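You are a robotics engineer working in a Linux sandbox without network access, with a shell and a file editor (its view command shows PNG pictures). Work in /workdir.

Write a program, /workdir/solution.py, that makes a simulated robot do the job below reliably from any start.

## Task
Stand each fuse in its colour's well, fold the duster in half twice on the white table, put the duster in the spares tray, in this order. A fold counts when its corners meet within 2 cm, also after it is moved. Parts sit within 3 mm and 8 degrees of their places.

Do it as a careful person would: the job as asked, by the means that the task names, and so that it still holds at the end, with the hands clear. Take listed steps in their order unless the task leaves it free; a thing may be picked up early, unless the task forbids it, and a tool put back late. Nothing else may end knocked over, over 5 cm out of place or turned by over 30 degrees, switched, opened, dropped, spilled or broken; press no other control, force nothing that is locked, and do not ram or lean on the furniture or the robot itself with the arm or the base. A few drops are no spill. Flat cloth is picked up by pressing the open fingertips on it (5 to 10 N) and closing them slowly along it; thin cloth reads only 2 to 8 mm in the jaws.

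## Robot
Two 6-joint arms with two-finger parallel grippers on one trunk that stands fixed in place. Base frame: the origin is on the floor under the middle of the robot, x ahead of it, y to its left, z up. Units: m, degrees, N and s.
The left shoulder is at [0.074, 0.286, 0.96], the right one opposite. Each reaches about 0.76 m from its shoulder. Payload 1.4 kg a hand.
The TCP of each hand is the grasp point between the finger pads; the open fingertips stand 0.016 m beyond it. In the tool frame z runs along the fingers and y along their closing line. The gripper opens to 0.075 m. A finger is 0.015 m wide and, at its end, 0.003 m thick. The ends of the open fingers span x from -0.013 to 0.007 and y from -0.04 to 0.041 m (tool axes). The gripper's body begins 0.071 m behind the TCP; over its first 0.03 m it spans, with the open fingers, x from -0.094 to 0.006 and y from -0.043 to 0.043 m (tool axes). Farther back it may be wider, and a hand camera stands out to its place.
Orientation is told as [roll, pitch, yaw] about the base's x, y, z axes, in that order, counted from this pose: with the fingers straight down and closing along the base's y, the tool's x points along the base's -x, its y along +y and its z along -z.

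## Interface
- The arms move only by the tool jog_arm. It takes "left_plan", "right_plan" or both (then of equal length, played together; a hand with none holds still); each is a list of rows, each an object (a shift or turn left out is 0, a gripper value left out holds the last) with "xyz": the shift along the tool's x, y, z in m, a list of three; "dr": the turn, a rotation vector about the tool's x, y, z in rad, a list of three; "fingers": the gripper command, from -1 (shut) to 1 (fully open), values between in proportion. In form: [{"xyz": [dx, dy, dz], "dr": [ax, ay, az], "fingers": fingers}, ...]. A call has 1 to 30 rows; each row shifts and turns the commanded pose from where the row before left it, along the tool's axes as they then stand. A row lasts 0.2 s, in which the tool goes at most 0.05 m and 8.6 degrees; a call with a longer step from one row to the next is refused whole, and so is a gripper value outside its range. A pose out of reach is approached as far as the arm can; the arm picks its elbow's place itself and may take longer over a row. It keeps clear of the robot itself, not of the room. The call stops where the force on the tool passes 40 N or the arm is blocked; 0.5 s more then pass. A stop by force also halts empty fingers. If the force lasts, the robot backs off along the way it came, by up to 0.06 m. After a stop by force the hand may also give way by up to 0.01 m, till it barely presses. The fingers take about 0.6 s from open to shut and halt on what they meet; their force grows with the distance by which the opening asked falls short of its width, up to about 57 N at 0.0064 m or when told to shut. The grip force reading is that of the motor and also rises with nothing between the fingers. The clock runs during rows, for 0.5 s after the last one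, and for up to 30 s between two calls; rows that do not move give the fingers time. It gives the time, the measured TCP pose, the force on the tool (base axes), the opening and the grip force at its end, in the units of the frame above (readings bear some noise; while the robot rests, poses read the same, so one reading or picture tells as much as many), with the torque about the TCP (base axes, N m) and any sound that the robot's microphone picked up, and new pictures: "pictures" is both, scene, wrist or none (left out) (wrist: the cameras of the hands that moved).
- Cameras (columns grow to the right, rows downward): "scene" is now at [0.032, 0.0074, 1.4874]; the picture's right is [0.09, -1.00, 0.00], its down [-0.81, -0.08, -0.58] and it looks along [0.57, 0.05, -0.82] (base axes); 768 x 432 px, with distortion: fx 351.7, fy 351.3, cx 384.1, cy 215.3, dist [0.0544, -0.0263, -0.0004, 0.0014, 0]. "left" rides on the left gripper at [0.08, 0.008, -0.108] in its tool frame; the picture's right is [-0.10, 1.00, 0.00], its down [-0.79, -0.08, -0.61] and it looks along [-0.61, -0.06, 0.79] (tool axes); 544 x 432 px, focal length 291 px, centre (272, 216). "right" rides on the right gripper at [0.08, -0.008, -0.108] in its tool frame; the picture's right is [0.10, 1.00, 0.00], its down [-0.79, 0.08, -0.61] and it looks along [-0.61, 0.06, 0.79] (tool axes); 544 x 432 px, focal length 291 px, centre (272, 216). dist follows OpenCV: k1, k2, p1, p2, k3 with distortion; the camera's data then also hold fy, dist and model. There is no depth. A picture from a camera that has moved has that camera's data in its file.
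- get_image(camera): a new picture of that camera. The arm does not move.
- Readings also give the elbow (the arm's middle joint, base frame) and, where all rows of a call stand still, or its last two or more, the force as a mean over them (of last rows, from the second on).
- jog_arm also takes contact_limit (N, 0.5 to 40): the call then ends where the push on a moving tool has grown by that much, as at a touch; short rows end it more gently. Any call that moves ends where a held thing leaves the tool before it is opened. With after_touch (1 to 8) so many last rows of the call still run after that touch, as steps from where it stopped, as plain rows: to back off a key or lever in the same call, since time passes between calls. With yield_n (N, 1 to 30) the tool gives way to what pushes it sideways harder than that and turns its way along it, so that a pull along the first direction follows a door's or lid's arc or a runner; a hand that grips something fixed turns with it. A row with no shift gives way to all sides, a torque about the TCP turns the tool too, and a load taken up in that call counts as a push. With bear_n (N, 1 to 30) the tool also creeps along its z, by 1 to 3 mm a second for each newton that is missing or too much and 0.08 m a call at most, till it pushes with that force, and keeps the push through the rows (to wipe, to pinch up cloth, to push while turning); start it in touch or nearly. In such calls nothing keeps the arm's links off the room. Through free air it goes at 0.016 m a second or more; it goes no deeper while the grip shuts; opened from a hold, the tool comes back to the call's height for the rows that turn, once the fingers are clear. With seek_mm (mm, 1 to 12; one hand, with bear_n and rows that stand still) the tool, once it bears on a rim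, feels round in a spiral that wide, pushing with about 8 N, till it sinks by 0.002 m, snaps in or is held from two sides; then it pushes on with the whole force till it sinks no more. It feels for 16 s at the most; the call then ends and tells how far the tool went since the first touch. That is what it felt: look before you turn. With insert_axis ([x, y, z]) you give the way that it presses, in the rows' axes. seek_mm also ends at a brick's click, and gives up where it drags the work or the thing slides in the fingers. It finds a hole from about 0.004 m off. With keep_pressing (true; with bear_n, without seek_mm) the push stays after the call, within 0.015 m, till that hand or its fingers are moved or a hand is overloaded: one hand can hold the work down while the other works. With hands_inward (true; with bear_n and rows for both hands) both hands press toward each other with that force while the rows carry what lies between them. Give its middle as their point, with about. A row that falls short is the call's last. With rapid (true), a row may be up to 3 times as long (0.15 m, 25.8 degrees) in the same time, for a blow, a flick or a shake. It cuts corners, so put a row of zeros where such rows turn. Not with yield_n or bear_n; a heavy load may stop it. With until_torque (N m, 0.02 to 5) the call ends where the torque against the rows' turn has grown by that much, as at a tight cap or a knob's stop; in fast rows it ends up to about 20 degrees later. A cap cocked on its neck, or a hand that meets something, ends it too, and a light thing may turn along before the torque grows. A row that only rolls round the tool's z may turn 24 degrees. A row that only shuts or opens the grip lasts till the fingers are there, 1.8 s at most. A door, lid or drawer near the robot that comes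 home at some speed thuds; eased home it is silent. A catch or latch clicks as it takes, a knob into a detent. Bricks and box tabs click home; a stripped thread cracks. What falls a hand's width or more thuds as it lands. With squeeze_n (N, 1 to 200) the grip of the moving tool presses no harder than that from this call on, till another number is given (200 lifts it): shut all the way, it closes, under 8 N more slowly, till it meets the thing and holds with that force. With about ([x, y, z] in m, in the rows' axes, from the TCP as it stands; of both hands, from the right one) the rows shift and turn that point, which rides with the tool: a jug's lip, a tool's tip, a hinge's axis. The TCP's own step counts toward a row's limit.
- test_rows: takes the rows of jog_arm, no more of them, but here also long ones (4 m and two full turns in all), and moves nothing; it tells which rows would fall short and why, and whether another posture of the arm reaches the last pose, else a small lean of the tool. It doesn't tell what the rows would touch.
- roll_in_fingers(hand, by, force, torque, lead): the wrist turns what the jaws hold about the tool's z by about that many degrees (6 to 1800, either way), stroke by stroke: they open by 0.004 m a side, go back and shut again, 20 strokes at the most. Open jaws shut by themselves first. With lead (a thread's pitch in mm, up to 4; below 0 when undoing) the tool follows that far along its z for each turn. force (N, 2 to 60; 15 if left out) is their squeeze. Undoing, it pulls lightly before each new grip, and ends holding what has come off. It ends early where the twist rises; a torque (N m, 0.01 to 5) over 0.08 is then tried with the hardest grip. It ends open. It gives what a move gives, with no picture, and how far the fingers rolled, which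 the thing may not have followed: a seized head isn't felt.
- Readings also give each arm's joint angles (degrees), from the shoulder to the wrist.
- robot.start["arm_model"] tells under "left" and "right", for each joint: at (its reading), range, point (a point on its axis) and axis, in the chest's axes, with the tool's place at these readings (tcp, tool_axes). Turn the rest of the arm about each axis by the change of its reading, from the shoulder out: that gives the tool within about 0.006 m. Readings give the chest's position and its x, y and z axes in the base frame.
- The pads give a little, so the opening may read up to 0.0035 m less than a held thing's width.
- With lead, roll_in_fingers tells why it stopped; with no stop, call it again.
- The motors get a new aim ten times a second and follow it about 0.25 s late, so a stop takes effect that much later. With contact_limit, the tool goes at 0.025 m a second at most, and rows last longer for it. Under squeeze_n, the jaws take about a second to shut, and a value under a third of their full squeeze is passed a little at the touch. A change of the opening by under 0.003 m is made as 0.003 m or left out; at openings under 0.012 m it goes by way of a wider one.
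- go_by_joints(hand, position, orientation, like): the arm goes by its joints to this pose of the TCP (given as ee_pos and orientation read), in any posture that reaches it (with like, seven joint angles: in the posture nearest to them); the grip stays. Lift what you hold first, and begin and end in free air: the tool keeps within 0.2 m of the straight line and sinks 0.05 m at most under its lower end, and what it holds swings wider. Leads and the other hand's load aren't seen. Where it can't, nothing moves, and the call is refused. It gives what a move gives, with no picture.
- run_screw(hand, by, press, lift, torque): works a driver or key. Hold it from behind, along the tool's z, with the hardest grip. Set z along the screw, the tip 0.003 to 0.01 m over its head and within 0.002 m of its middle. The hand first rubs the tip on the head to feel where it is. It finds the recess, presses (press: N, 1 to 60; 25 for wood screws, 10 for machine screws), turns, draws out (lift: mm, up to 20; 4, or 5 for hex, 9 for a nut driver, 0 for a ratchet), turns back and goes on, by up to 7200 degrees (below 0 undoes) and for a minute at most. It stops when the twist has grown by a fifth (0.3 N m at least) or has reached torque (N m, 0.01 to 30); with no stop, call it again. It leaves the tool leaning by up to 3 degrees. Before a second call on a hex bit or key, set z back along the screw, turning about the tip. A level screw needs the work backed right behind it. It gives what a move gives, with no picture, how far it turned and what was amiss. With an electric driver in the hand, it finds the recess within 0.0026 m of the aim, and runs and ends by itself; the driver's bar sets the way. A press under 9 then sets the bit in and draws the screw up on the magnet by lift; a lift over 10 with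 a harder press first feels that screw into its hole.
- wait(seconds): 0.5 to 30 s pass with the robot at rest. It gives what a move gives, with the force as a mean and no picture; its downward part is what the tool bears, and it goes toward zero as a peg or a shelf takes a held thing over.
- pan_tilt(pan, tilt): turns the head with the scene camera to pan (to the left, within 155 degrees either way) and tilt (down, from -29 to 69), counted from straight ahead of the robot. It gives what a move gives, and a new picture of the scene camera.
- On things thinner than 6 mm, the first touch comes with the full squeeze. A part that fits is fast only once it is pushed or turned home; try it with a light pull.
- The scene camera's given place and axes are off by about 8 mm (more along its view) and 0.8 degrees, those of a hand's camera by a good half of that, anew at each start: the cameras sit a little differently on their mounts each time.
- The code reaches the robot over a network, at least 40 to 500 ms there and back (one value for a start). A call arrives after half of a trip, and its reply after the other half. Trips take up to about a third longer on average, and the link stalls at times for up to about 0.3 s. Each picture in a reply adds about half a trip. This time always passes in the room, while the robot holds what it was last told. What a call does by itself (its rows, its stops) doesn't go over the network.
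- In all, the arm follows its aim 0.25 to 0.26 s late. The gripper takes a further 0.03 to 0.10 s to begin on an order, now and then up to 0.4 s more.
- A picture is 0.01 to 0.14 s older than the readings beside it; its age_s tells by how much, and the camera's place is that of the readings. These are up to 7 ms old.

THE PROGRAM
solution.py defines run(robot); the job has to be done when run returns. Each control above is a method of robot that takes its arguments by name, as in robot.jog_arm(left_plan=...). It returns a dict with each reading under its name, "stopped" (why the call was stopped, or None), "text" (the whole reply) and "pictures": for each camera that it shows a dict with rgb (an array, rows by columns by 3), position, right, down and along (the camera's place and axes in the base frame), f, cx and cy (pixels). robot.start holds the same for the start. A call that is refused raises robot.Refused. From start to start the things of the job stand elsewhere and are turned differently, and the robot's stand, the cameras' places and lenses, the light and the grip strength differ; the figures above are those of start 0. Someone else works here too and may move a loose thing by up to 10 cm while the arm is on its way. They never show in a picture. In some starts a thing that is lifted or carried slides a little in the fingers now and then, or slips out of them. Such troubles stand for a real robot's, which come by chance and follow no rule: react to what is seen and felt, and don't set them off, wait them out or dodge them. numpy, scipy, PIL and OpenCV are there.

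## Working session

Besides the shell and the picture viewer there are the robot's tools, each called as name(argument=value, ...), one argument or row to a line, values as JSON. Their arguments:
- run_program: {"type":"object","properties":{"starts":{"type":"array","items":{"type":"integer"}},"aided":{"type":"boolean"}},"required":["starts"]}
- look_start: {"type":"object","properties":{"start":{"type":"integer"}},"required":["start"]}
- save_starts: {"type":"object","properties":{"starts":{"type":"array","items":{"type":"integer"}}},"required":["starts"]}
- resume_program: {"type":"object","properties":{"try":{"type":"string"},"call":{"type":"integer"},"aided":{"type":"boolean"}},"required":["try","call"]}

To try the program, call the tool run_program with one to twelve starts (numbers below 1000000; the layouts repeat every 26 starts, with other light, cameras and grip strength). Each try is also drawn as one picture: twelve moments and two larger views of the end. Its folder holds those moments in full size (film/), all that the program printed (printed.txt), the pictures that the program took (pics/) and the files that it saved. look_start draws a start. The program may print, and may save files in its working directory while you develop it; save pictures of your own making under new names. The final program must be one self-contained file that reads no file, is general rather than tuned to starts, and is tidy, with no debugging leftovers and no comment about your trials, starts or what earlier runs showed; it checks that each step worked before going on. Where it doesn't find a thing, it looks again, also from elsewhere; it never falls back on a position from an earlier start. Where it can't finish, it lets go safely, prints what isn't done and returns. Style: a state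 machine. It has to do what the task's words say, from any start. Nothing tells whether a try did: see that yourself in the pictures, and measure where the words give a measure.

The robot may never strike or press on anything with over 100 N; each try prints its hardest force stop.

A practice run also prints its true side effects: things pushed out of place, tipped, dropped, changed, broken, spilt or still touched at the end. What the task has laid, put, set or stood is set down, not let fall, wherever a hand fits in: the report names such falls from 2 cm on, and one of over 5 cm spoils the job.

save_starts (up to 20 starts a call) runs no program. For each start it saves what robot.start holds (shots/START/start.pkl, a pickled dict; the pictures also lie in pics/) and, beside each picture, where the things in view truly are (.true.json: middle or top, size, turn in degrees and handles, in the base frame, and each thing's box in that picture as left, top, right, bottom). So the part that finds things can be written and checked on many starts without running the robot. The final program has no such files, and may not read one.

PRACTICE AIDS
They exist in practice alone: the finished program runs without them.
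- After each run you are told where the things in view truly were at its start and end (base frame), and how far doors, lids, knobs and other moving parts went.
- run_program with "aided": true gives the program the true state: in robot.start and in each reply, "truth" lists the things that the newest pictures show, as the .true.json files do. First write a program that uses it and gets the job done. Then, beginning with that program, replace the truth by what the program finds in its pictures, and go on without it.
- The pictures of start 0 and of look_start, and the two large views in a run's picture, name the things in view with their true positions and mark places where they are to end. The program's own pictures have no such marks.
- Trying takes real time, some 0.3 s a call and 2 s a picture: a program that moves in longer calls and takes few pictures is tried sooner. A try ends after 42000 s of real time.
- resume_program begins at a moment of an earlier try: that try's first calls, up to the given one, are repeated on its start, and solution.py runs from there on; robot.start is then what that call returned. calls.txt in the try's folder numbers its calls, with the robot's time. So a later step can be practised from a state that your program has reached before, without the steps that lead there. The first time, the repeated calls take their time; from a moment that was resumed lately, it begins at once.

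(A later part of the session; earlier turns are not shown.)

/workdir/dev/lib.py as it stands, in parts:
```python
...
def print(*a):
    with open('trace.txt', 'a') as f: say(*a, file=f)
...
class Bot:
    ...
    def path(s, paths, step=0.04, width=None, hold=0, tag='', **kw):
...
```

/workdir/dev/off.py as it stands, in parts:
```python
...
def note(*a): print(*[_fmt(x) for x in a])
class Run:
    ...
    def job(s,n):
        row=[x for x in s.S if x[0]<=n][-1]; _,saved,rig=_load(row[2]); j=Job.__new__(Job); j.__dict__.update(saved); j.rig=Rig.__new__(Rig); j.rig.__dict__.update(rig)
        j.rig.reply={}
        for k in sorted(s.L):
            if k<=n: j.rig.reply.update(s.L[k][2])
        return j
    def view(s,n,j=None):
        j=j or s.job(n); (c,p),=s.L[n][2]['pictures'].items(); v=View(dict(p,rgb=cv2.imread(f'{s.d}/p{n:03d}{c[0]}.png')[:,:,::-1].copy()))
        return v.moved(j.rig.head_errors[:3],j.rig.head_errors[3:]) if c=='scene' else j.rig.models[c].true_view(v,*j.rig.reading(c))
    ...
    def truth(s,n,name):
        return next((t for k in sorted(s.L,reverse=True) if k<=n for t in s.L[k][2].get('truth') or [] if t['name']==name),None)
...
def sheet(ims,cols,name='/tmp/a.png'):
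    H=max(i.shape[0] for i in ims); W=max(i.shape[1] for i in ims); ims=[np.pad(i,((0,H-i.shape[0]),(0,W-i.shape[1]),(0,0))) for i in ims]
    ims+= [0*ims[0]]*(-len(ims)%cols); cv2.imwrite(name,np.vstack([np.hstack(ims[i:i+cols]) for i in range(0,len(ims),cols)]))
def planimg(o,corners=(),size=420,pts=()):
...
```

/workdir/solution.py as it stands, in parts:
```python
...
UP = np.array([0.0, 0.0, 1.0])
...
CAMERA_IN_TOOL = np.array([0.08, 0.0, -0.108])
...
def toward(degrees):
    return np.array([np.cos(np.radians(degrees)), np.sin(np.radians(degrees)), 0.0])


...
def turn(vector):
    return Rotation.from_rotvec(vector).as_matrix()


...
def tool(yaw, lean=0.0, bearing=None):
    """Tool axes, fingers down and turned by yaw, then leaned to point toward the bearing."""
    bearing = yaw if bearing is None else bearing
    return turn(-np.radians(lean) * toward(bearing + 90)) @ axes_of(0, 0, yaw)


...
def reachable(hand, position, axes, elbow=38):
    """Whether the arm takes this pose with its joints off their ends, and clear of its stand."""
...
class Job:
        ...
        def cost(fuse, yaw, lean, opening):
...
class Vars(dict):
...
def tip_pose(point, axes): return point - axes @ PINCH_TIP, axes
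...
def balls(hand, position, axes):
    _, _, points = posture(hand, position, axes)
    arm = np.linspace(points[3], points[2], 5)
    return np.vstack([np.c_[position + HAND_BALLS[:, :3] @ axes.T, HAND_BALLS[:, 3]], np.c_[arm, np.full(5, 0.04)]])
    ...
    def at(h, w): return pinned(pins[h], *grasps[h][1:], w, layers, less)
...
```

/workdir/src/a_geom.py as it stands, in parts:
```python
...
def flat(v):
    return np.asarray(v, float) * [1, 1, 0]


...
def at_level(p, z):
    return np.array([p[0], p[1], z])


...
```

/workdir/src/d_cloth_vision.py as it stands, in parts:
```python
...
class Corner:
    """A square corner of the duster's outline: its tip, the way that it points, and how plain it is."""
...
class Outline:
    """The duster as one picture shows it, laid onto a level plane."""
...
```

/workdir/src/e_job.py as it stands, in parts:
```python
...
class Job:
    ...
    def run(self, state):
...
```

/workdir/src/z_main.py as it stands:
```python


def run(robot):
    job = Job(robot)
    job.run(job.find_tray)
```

View /tmp/a.png

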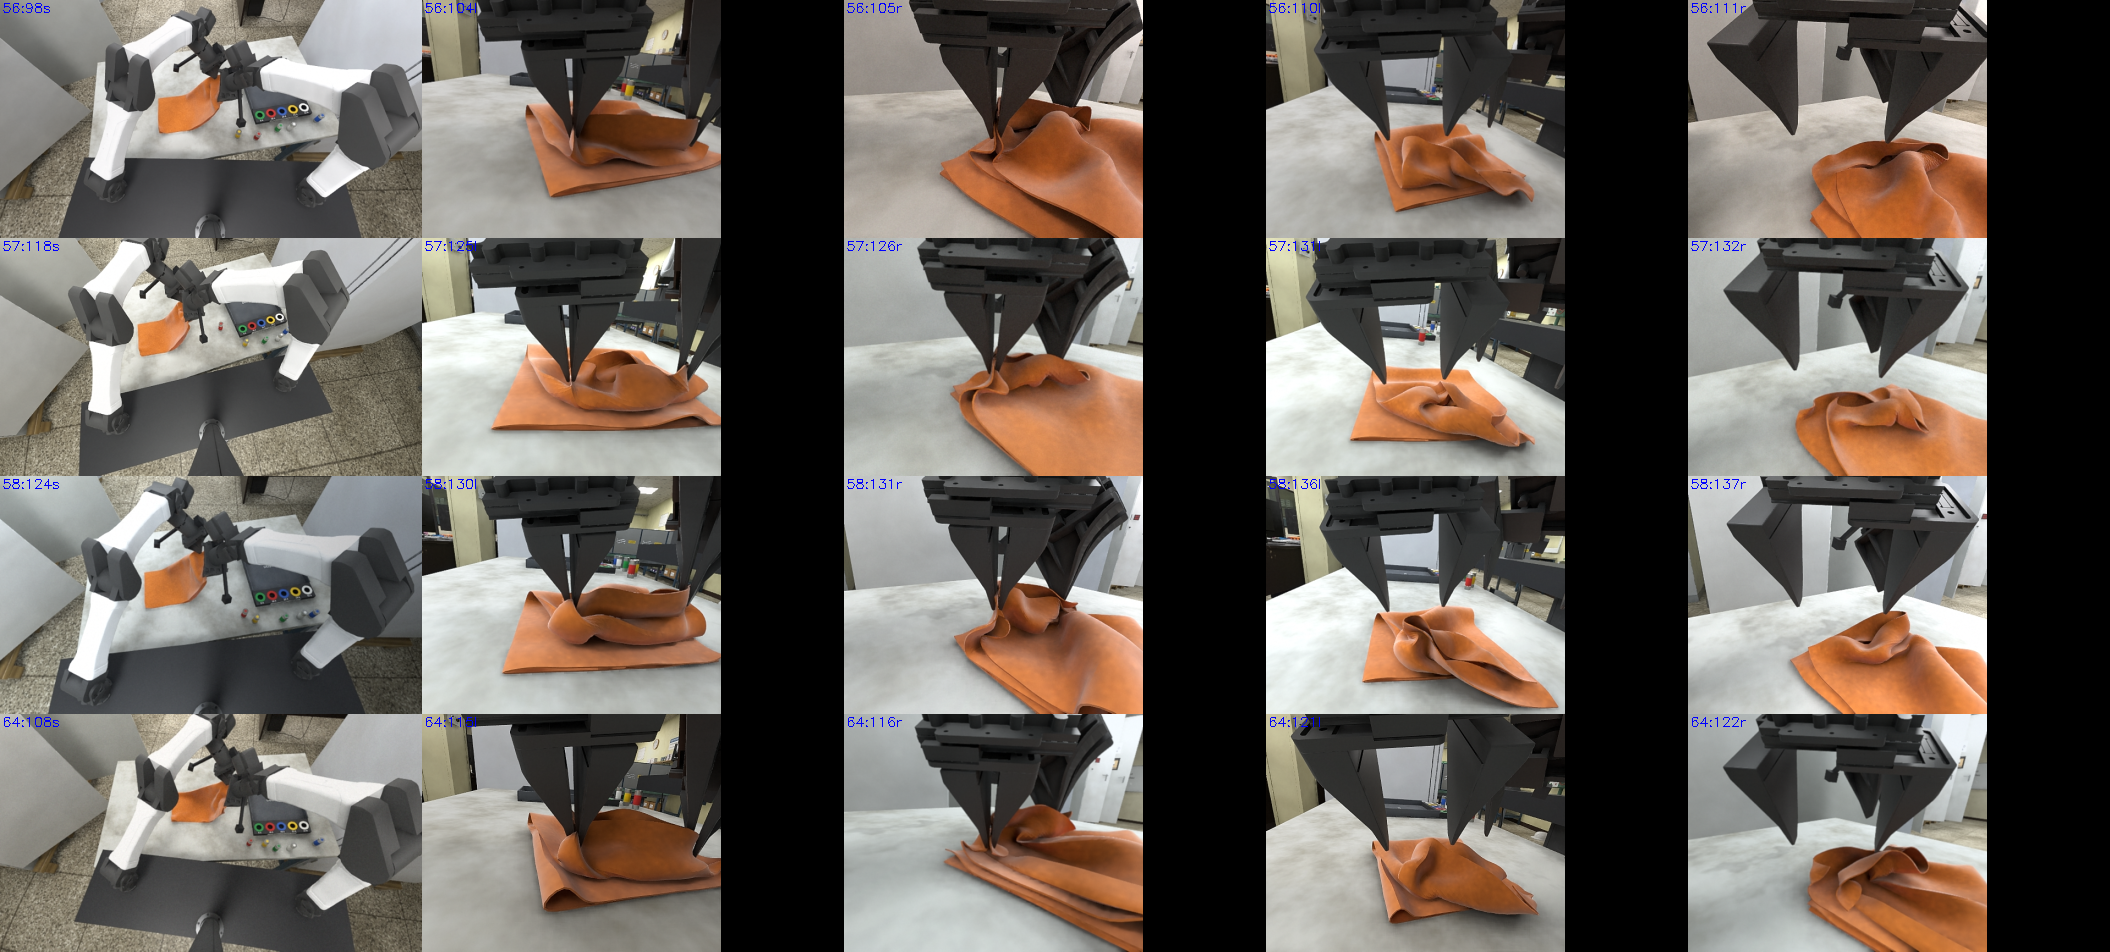

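```bash
cd /workdir && for s in 53 56 58 64 66 70 72; do echo -n "$s: "; grep "^TRUTH" runs/034_start$s/trace.txt | sed -E 's/TRUTH ([a-zA-Z12]+)[^[]*\[\[[-0-9]* [-0-9]* ([-0-9]*)\] \[[-0-9]* [-0-9]* ([-0-9]*)\] \[[-0-9]* [-0-9]* ([-0-9]*)\] \[[-0-9]* [-0-9]* ([-0-9]*)\].*/\1(\2,\3,\4,\5)/' | grep -v "hang\|laid\|over\|TRUTH" | tr '\n' ' '; echo; done; python dev/at.py 034 'lifted' 1,2 6 1.5 190,110,360,290 53 56 57 58 66 70; cp /tmp/a.png /tmp/b.png;  python dev/at.py 034 'TRUTH FOLD1' 1 6 1.5 150,50,320,230 53 56 57 58 66 70; python -c "
import cv2,numpy as np; cv2.imwrite('/tmp/a.png',np.vstack([cv2.imread('/tmp/b.png'),cv2.imread('/tmp/a.png')]))"
```

```text
53: flat(2,2,10,6) aimed(37,28,1,1) released(12,12,1,1) FOLD1(12,12,1,1) stack(12,22,9,1) stack(12,22,3,1) stack(12,12,2,1) 
56: flat(2,2,1,6) aimed(31,20,1,1) released(25,11,1,1) FOLD1(25,11,1,1) stack(24,21,17,1) crease(22,22,18,1) up(21,177,173,1) aimed(8,39,35,1) released(8,10,21,1) FOLD2(8,10,21,1) 
58: flat(2,2,1,6) aimed(47,47,1,1) released(11,11,1,1) FOLD1(11,11,1,1) stack(10,28,2,1) stack(10,26,16,1) stack(10,29,2,1) crease(10,30,4,1) up(8,187,164,1) aimed(7,60,39,1) released(4,1,19,1) FOLD2(4,1,19,1) 
64: flat(3,2,1,8) aimed(14,18,1,1) released(18,12,1,1) FOLD1(18,12,1,1) stack(17,1,2,1) stack(17,1,2,1) crease(16,1,3,1) up(16,146,156,1) aimed(10,14,16,1) released(5,29,8,1) FOLD2(5,29,8,1) 
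66: flat(2,2,1,5) aimed(47,27,1,1) released(8,6,1,1) FOLD1(8,6,1,1) stack(8,19,2,1) stack(8,23,21,1) stack(8,17,23,1) 
70: flat(2,2,1,5) aimed(46,33,1,1) released(14,11,1,1) FOLD1(14,11,1,1) stack(14,20,2,1) stack(14,12,21,1) stack(14,1,20,1) 
72: flat(2,2,1,4) aimed(28,17,1,13) released(25,11,1,1) FOLD1(25,11,1,1) stack(18,20,8,1) stack(16,36,3,1) stack(16,36,2,1) 
(540, 1530, 3)
(270, 1530, 3)
```

View /tmp/a.png

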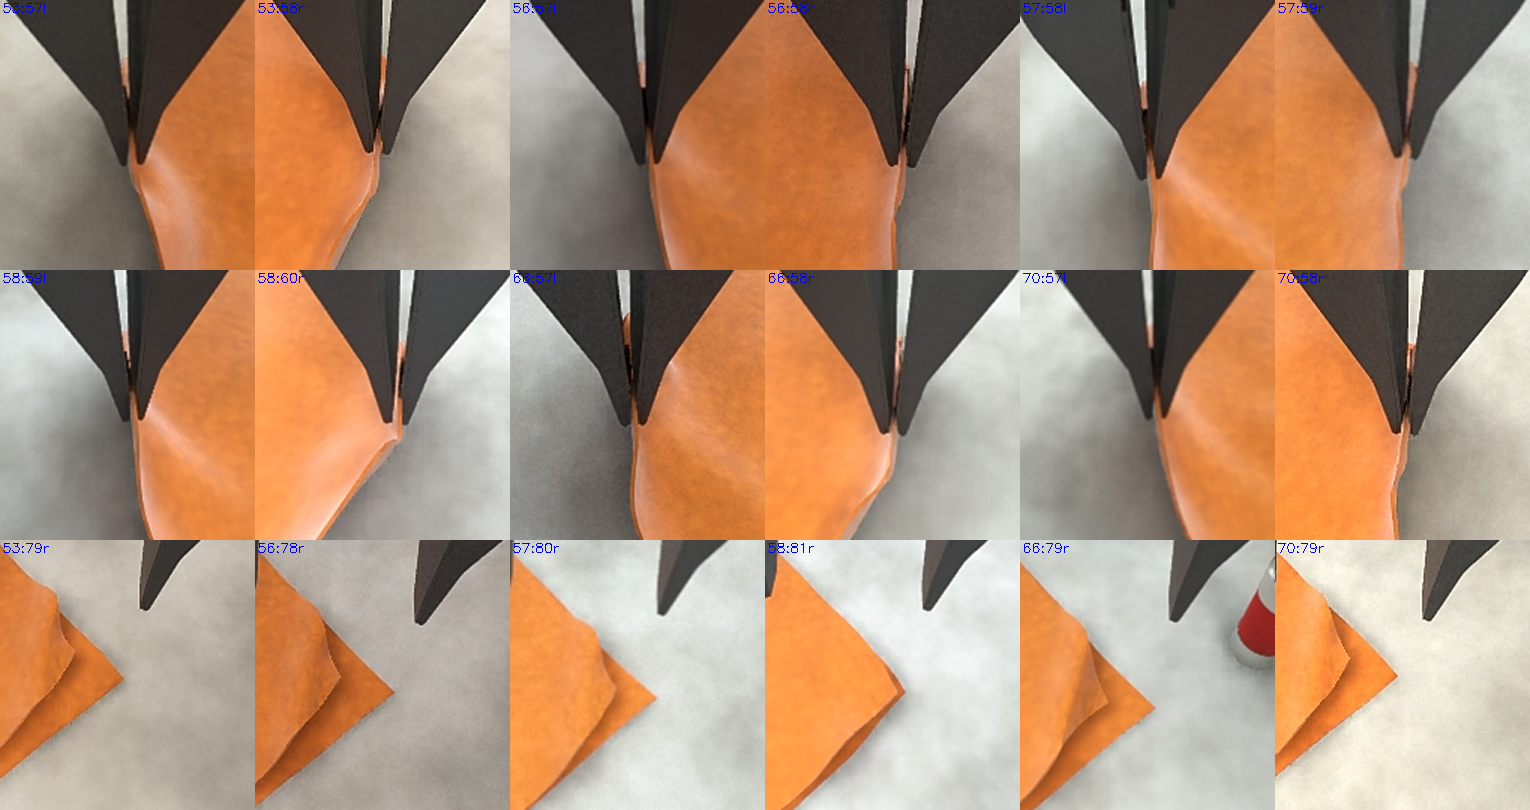

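```bash
cd /workdir
cat > /tmp/c2.py <<'E'
import sys; sys.path.insert(0,'/workdir')
from solution import *
import solution; solution.note=lambda *a: None
T=0.74
def A(yaw,lean,tilt): # tilt>0: body toward yaw+90
    return turn(np.radians(tilt)*np.cross(UP,toward(yaw+90)))@tool(yaw,lean)
def opts(hand,p,yaws,leans,tilts,cost):
    o=[]
    for y,l,t in itertools.product(yaws,leans,tilts):
        P=tip_pose(p,A(y,l,t))
        if reachable(hand,*P,elbow=32) and (P[0]+P[1]@CAMERA_IN_TOOL)[2]>T+0.045: o.append((cost(y,l,t),(y,l,t),balls(hand,*P)))
    return sorted(o,key=lambda x:x[0])[:150]
def cl(a,b): return (np.linalg.norm(a[:,None,:3]-b[:,:3],axis=2)-a[:,3:]-b[:,3]).min()
x0=0.33
for S,U in (('right','left'),('left','right')):
    print('stack',S,'tube',U)
    for name,y,z,ys,yt,tw in (('pinch',-0.01,0,-45,10,-10),('mid',-0.03,0.16,0,0,0),('130',0.07,0.11,35,-5,15),('land',0.13,0.03,45,-10,25),('land',0.2,0.03,45,-10,25)):
        a=opts(S,np.array([x0+0.02,y,T+z]),range(ys-30,ys+31,15),range(-10,51,10),range(-30,41,10),lambda y,l,t:abs(y-ys)+0.2*abs(l)+0.7*abs(t-tw))
        b=opts(U,np.array([x0+0.16,y,T+z]),range(yt-45,yt+46,15),range(-20,51,10),range(-30,41,10),lambda y,l,t:0.6*abs(y-yt)+0.2*abs(l)+0.5*abs(t-tw))
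        r=sorted([(round(p[0]+q[0]),p[1],q[1],round(1e3*cl(p[2],q[2]))) for p in a for q in b if cl(p[2],q[2])>0.022])
        print(' ',name,y,r[:3])
E
python /tmp/c2.py
```

```text
stack right tube left
  pinch -0.01 [(22, (-45, 0, -10), (10, -10, 30), 32), (24, (-45, -10, -10), (10, -10, 30), 36), (24, (-45, 10, -10), (10, -10, 30), 33)]
  mid -0.03 [(26, (0, 30, 0), (0, 0, 40), 26), (27, (0, 0, -10), (0, 0, 40), 24), (28, (0, 40, 0), (0, 0, 40), 41)]
  130 0.07 [(14, (35, 40, 10), (-5, 0, 20), 41), (14, (35, 40, 20), (-5, 0, 20), 40), (16, (35, 40, 10), (-5, 10, 20), 22)]
  land 0.13 [(10, (45, 20, 30), (-10, 0, 30), 26), (12, (45, 30, 20), (-10, 0, 20), 28), (12, (45, 30, 20), (-10, 0, 30), 44)]
  land 0.2 [(12, (45, 30, 20), (-10, 0, 20), 28), (12, (45, 30, 20), (-10, 0, 30), 44), (14, (45, 30, 20), (-10, 10, 30), 30)]
stack left tube right
  pinch -0.01 [(16, (-45, 30, -10), (10, 0, -30), 44), (18, (-45, 30, -10), (10, 10, -30), 28), (21, (-45, 30, -10), (25, 30, -10), 25)]
  mid -0.03 [(23, (0, 40, 0), (0, 0, -30), 27), (28, (0, 30, 10), (0, 0, -30), 26), (29, (0, 0, 20), (0, 0, -30), 24)]
  130 0.07 [(30, (35, -10, 20), (-5, 10, -30), 23), (33, (35, 50, 20), (-5, 10, -20), 25), (34, (35, 0, 20), (10, 20, -20), 23)]
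  land 0.13 [(33, (45, 0, 30), (-10, 10, -30), 27), (35, (45, -10, 30), (-10, 10, -30), 32), (35, (45, 10, 30), (-10, 10, -30), 24)]
  land 0.2 [(42, (45, 0, 40), (-10, 20, -30), 27), (44, (45, -10, 40), (-10, 20, -30), 31), (44, (45, 10, 40), (-10, 20, -30), 24)]
```

```bash
cd /workdir && python - <<'E'
exec(open('/tmp/c2.py').read().split("x0=0.33")[0])
for x0,y in ((0.30,-0.015),(0.33,-0.015),(0.36,-0.015),(0.33,0.03),(0.36,0.05)):
    a=opts('right',np.array([x0+0.02,y+0.02,T+0.012]),range(-45,16,15),range(0,61,10),range(-50,1,10),lambda y,l,t:0.7*abs(y+45)+0.5*abs(l-20)+0.1*abs(t))
    b=opts('left',np.array([x0+0.155,y+0.012,T]),range(-30,61,15),range(-20,51,5),[-6],lambda y,l,t:0.4*abs(y-15)+0.5*abs(l))
    r=sorted([(round(p[0]+q[0]),p[1],q[1],round(1e3*cl(p[2],q[2]))) for p in a for q in b if cl(p[2],q[2])>0.02])
    print(x0,y,[q[1] for q in b[:4]],r[:3])
E
```

```text
0.3 -0.015 [(15, 10, -6), (15, 15, -6), (15, 20, -6), (0, 10, -6)] [(16, (-45, 20, -20), (45, 5, -6), 31), (16, (-45, 20, -10), (45, 5, -6), 31), (17, (-45, 30, -10), (30, 10, -6), 27)]
0.33 -0.015 [(15, 20, -6), (15, 25, -6), (0, 15, -6), (15, 30, -6)] [(18, (-45, 20, -50), (0, 15, -6), 24), (20, (-45, 30, -50), (15, 20, -6), 23), (22, (-45, 40, -20), (15, 20, -6), 24)]
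0.36 -0.015 [(15, 25, -6), (15, 30, -6), (0, 20, -6), (15, 35, -6)] [(24, (-45, 40, -20), (15, 25, -6), 20), (26, (-45, 20, -20), (30, 35, -6), 21), (26, (-45, 40, -40), (15, 25, -6), 23)]
0.33 0.03 [(15, 10, -6), (15, 15, -6), (15, 20, -6), (0, 10, -6)] [(10, (-45, 20, -50), (15, 10, -6), 24), (14, (-45, 30, -40), (15, 10, -6), 23), (15, (-45, 30, -50), (15, 10, -6), 37)]
0.36 0.05 [(15, 15, -6), (15, 20, -6), (0, 10, -6), (15, 25, -6)] [(16, (-45, 20, -50), (0, 10, -6), 32), (18, (-45, 20, -50), (0, 15, -6), 24), (18, (-45, 20, -50), (30, 15, -6), 22)]
```

```bash
cd /workdir && grep -h span runs/034_*/trace.txt | tr '\n' ' '; python dev/at.py 034 'TRUTH over' -2,-1 6 0.48 - 53 61 63 64 71 55
```

```text
  span 0.2522   span 0.2456   span 0.2472   span 0.2549   span 0.2321   span 0.2462 (414, 1566, 3)
```

View /tmp/a.png

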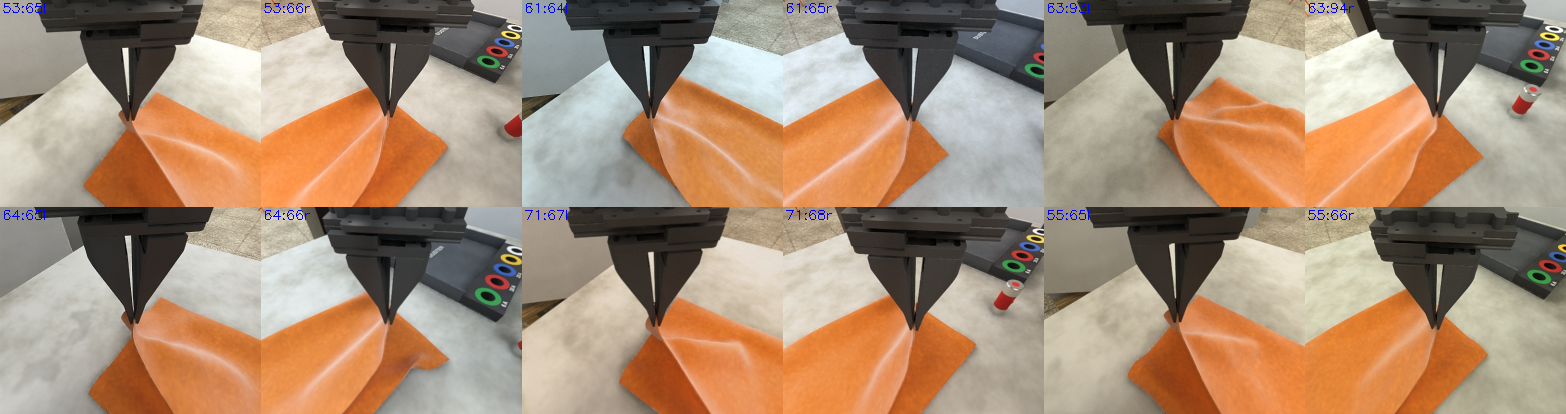

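```bash
cd /workdir && cat dev/off.py && cat >> src/d_cloth_vision.py <<'E'

    def square_corner(self, guess, reach=0.06):
        """The corner near a guess, as its two edges place it, even if its tip is bent; or None."""
        rim = self.rim[np.linalg.norm(flat(self.rim - guess.tip), axis=1) < reach]
        if len(rim) < 20:
            return None
        tip = rim[np.argmax(rim @ toward(guess.bearing))]
        normals = toward(guess.bearing + 45), toward(guess.bearing - 45)
        for _ in range(2):
            for normal, along in (normals, normals[::-1]):
                out, back = (self.rim - tip) @ normal, (tip - self.rim) @ along
                edge = out[(back > 0.008) & (back < 0.032) & (np.abs(out) < 0.014)]
                if len(edge) < 0.012 / self.plan.cell:
                    return None
                tip = tip + np.median(edge) * normal
        return Corner(tip, guess.bearing)
E
python dev/build.py extra=ytr,y0,balls,y2
```

```text
"""offline helpers: load(run) -> states, log; view(n,cam)"""
import glob,sys,pickle
_src=''.join(open(f).read() for f in sorted(glob.glob('/workdir/src/[a-y]_*.py')))+open('/workdir/dev/wrap.py').read()
exec(_src)
def note(*a): print(*[_fmt(x) for x in a])
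class Run:
    def __init__(s,name):
        s.d=glob.glob(f'/workdir/runs/{name}*')[0] if not glob.glob(f'/workdir/runs/{name}') else f'/workdir/runs/{name}'
        s.L=pickle.load(open(s.d+'/log.pkl','rb')); s.S=[(int(a),b,c) for a,b,c in (l.split()[:3] for l in open(s.d+'/states.txt'))]
    def job(s,n):
        row=[x for x in s.S if x[0]<=n][-1]; _,saved,rig=_load(row[2]); j=Job.__new__(Job); j.__dict__.update(saved); j.rig=Rig.__new__(Rig); j.rig.__dict__.update(rig)
        j.rig.reply={}
        for k in sorted(s.L):
            if k<=n: j.rig.reply.update(s.L[k][2])
        return j
    def view(s,n,j=None):
        j=j or s.job(n); (c,p),=s.L[n][2]['pictures'].items(); v=View(dict(p,rgb=cv2.imread(f'{s.d}/p{n:03d}{c[0]}.png')[:,:,::-1].copy()))
        return v.moved(j.rig.head_errors[:3],j.rig.head_errors[3:]) if c=='scene' else j.rig.models[c].true_view(v,*j.rig.reading(c))
    def at(s,state): return [a for a,b,c in s.S if b==state]
    def truth(s,n,name):
        return next((t for k in sorted(s.L,reverse=True) if k<=n for t in s.L[k][2].get('truth') or [] if t['name']==name),None)
def crop(v,centre,half,zoom,points=(),colour=(255,0,255)):
    x,y=np.round(v.project(centre)).astype(int); pad=np.pad(v.rgb,((300,300),(300,300),(0,0)))
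    im=cv2.resize(pad[y-half+300:y+half+300,x-half+300:x+half+300,::-1],None,fx=zoom,fy=zoom,interpolation=cv2.INTER_CUBIC)
    for p in (v.project(np.array(points)) if len(points) else []): cv2.circle(im,tuple(np.int32(((p-[x-half,y-half]+0.5)*zoom-0.5)*16)),20,colour,-1,16,4)
    return im
def sheet(ims,cols,name='/tmp/a.png'):
    H=max(i.shape[0] for i in ims); W=max(i.shape[1] for i in ims); ims=[np.pad(i,((0,H-i.shape[0]),(0,W-i.shape[1]),(0,0))) for i in ims]
    ims+= [0*ims[0]]*(-len(ims)%cols); cv2.imwrite(name,np.vstack([np.hstack(ims[i:i+cols]) for i in range(0,len(ims),cols)]))
def planimg(o,corners=(),size=420,pts=()):
    im=o.rgb[:,:,::-1].copy(); im[~o.seen]=0
    c=o.plan.cells(o.rim) if len(o.rim) else np.array([[0,0],[100,100.]]); lo=c.min(0); hi=c.max(0); mid=(lo+hi)/2; h=max(hi-lo)/2+12; k=size/(2*h)
    M=np.array([[0,-k,k*(mid[1]+h)],[-k,0,k*(mid[0]+h)]]); im=cv2.warpAffine(im,M,(size,size),flags=cv2.INTER_CUBIC)
    f=lambda p: tuple(np.int32(np.round(M@[*o.plan.cells(p),1])))
    for p in o.rim[::2]: cv2.circle(im,f(p),0,(0,255,0),-1)
    for q in corners:
        cv2.line(im,f(q.tip),f(q.inside(0.02)),(255,0,0),1,16); cv2.putText(im,'%.2f'%q.plainness,tuple(np.clip(f(q.inside(-0.008)),12,size-35)),0,0.45,(255,0,0),1,16)
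    for p in pts: cv2.circle(im,f(np.array(p)),3,(255,0,255),-1)
    return im
1588 lines
```

```bash
cd /workdir && cat > /tmp/t1.py <<'E'
exec(open('/workdir/dev/off.py').read())
for s in (53,55,56,57,58,61,63,64,66,70,71,72):
    R=Run(f'034_start{s}'); n0=R.at('fold1')[0]; pics=[k for k in sorted(R.L) if k>n0 and R.L[k][0]=='get_image' and R.L[k][1]['camera']!='scene'][:2]
    row=[]
    for n in pics:
        j=R.job(n); h=R.L[n][1]['camera']; sg=1 if h=='left' else -1; o,b=j.bench
        g=Corner(at_level(o+0.04*toward(b)+0.18*sg*toward(b+90),j.felt[h]),b+135*sg)
        c=Outline(R.view(n),g.tip,0.12,0.001).square_corner(g)
        t=np.array(R.truth(n,'duster')['own_corners'][3 if sg>0 else 2])
        row+=[np.round(1e3*(c.tip-t)[:2]) if c else None, np.round(1e3*j.off[h][:2]), round(1e3*(j.felt[h]-j.tray.table))]
    note(s,*row)
E
python /tmp/t1.py
```

```text
53 [-13 5] [5 -3] 0 [-21 0] [-2 3] 0
55 [-0 10] [17 -0] -4 [-14 -7] [5 -5] -2
56 [6 10] [9 0] 1 [-1 3] [1 -1] 0
57 [-10 11] [-9 2] 2 [-7 3] [-10 3] -4
58 [-15 15] [-14 4] -3 [-11 -2] [-11 6] -10
61 [6 6] [8 -5] -1 [-6 0] [-9 -0] -2
63 [-5 -3] [-2 -10] 4 [-15 -9] [-18 -8] -7
64 [-39 10] [-21 -0] -2 [-14 3] [-18 5] -3
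66 [-17 16] [-15 6] -2 [-8 7] [-10 3] 0
70 [-14 13] [-13 1] -5 [-3 -2] [-2 -0] 0
71 [-17 21] [20 7] 3 [-4 -2] [13 -1] -3
72 [-7 4] [-2 -6] 0 [-10 1] [-10 -1] -2
```

```bash
cd /workdir && grep "TRUTH \(flat\|over\|laid\)\|seen -\|  corner" runs/034_start53/trace.txt | head -9 | cut -c1-110; cat > /tmp/t1.py <<'E'
exec(open('/workdir/dev/off.py').read())
ims=[]
for s in (53,64,71,58):
    R=Run(f'034_start{s}'); n0=R.at('fold1')[0]; pics=[k for k in sorted(R.L) if k>n0 and R.L[k][0]=='get_image' and R.L[k][1]['camera']!='scene'][:2]
    for n in pics:
        j=R.job(n); h=R.L[n][1]['camera']; sg=1 if h=='left' else -1; o,b=j.bench
        g=Corner(at_level(o+0.04*toward(b)+0.18*sg*toward(b+90),j.felt[h]),b+135*sg)
        O=Outline(R.view(n),g.tip,0.12,0.001); c=O.square_corner(g)
        t=np.array(R.truth(n,'duster')['own_corners'][3 if sg>0 else 2]); print(s,h,t,[x['name'] for x in R.L[n][2].get('truth') or []][:3])
        ims.append(planimg(O,[c],300,[t+j.off[h]]))
sheet(ims,4)
E
python /tmp/t1.py
```

```text
  corner [0.574 0.3035 0.7405] 76.44 0.8699 moved [-10 -11.4 0]
  corner [0.4532 0.0906 0.7405] -151.6 0.7776 moved [-5.7 2.7 0]
TRUTH flat [[319 388 2] [335 19 2] [682 6 10] [689 359 6]] top 21 | 3-0 [370 -29 4] 2-1 [347 -13 8] 0-1 [-16 3
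  corner [0.3243 0.3855 0.7405] 132.5 0.9329 moved [-4 -13.2 0]
  corner [0.3332 0.0217 0.7405] -131 0.8684 moved [-5.1 -4 0]
  seen - true {left: [5.3 -2.5 -1.5], right: [-1.8 2.7 -1.5]}
TRUTH laid [[609 333 126] [596 18 113] [362 -42 1] [337 327 1]] top 126 | 3-0 [-272 -6 -125] 2-1 [-234 -60 -11
  corner [0.3233 0.3298 0.7405] 140.8 0.9352 moved [13.3 -25.2 0]
  corner [0.3412 -0.0425 0.7405] -131.4 0.81 moved [31.2 -27.5 0]
53 left [0.338 0.327 0.741] ['red spare fuse', 'blue spare fuse', 'yellow spare fuse']
53 right [ 0.361 -0.042  0.741] ['red spare fuse', 'blue spare fuse', 'yellow spare fuse']
64 left [0.362 0.323 0.741] ['green spare fuse', 'red spare fuse', 'blue spare fuse']
64 right [ 0.347 -0.041  0.744] ['green spare fuse', 'red spare fuse', 'blue spare fuse']
71 left [0.358 0.31  0.741] ['green spare fuse', 'red spare fuse', 'blue spare fuse']
71 right [ 0.354 -0.055  0.741] ['green spare fuse', 'red spare fuse', 'blue spare fuse']
58 left [0.344 0.316 0.741] ['green spare fuse', 'red spare fuse', 'blue spare fuse']
58 right [ 0.359 -0.05   0.741] ['green spare fuse', 'red spare fuse', 'blue spare fuse']
```

View /tmp/a.png

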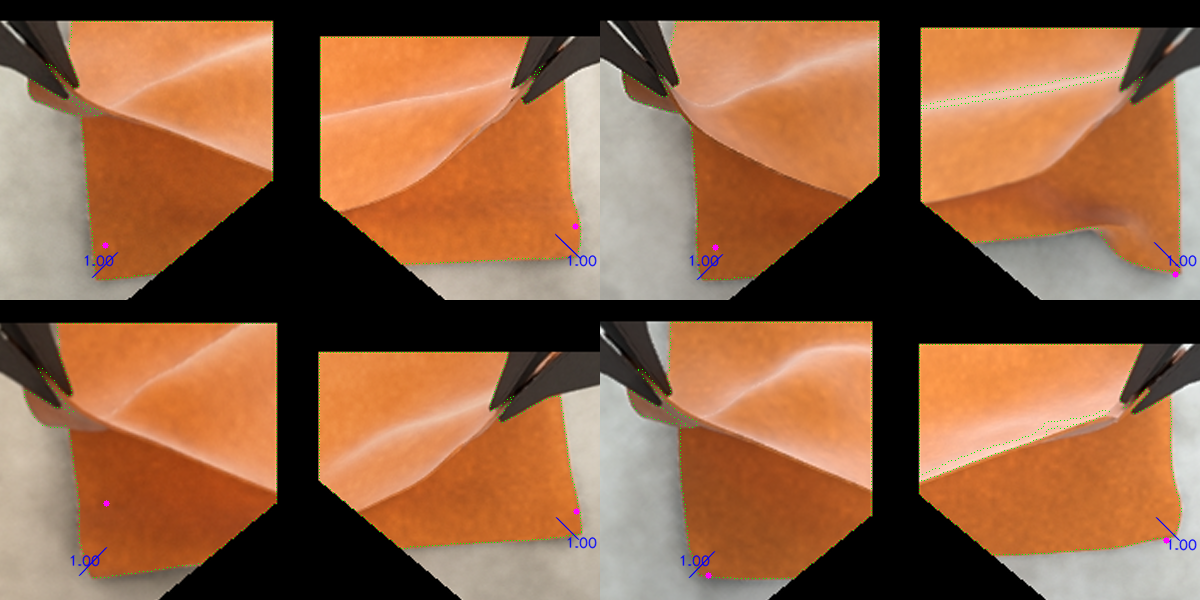

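```bash
cd /workdir && python - <<'E'
import cv2,numpy as np,subprocess
ims=[]
for a in (['TRUTH over@1','-2','1','1.6','250,60,544,300','64'],['TRUTH laid','-1','2','2.0','220,190,480,380','53','71']):
    subprocess.run(['python','dev/at.py','034',*a]); ims.append(cv2.imread('/tmp/a.png')[:380])
cv2.imwrite('/tmp/a.png',np.hstack(ims))
E
ls runs/034_start71/film | head -20
```

```text
(384, 470, 3)
(380, 1040, 3)
00_0s.png
01_12s.png
02_37s.png
03_53s.png
04_65s.png
05_91s.png
06_108s.png
07_121s.png
08_140s.png
09_157s.png
10_184s.png
11_216s.png
```

View /tmp/a.png

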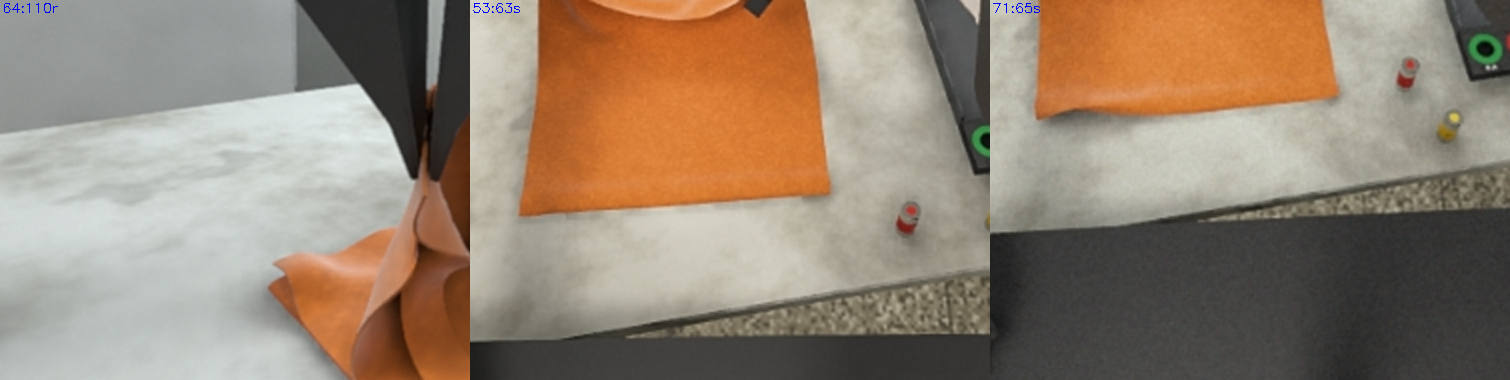

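```bash
cd /workdir && for s in 53 55 71 64 56 57 58 66 70; do echo "$s $(grep 'TRUTH flat' runs/034_start$s/trace.txt | sed 's/.*| //; s/0-1.*//') H $(grep 'TRUTH hang' runs/034_start$s/trace.txt | tail -1| sed 's/TRUTH hang//; s/top.*//')"; done; python dev/at.py 034 'TRUTH flat' -1,6 6 1.1 220,70,490,330 53 71 58; cp /tmp/a.png /tmp/b.png;  python - <<'E'
import cv2,numpy as np,glob
b=cv2.imread('/tmp/b.png'); ims=[cv2.imread(f) for s in (71,55,53) for f in sorted(glob.glob(f'/workdir/runs/034_start{s}/film/07*'))]
a=np.hstack(ims); a=cv2.resize(a,(b.shape[1],a.shape[0]*b.shape[1]//a.shape[1])); cv2.imwrite('/tmp/a.png',np.vstack([b,a]))
E
```

```text
53 3-0 [370 -29 4] 2-1 [347 -13 8]  H  [[307 331 411] [295 25 392] [345 -33 53] [319 334 45]] 
55 3-0 [371 -9 0] 2-1 [314 -4 4]  H  [[300 334 408] [291 29 394] [350 -26 54] [332 339 43]] 
71 3-0 [374 -7 0] 2-1 [361 4 -1]  H  [[301 329 403] [281 26 391] [339 -36 53] [328 326 35]] 
64 3-0 [366 -20 5] 2-1 [364 0 -1]  H  [[321 320 394] [315 18 393] [389 -34 56] [320 327 43]] 
56 3-0 [370 -29 4] 2-1 [367 -12 -1]  H  [[307 334 410] [297 25 391] [345 -30 51] [338 331 43]] 
57 3-0 [370 -39 1] 2-1 [365 -19 3]  H  [[312 325 405] [304 20 392] [349 -10 51] [325 352 78]] 
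58 3-0 [364 -31 4] 2-1 [294 -4 -1]  H  [[317 326 411] [299 20 409] [339 -35 60] [331 324 45]] 
66 3-0 [368 -33 3] 2-1 [365 -23 -1]  H  [[318 324 407] [305 28 382] [362 -34 52] [343 330 44]] 
70 3-0 [370 -33 3] 2-1 [357 10 -1]  H  [[320 324 408] [296 32 387] [351 -33 51] [343 330 42]] 
(286, 1782, 3)
```

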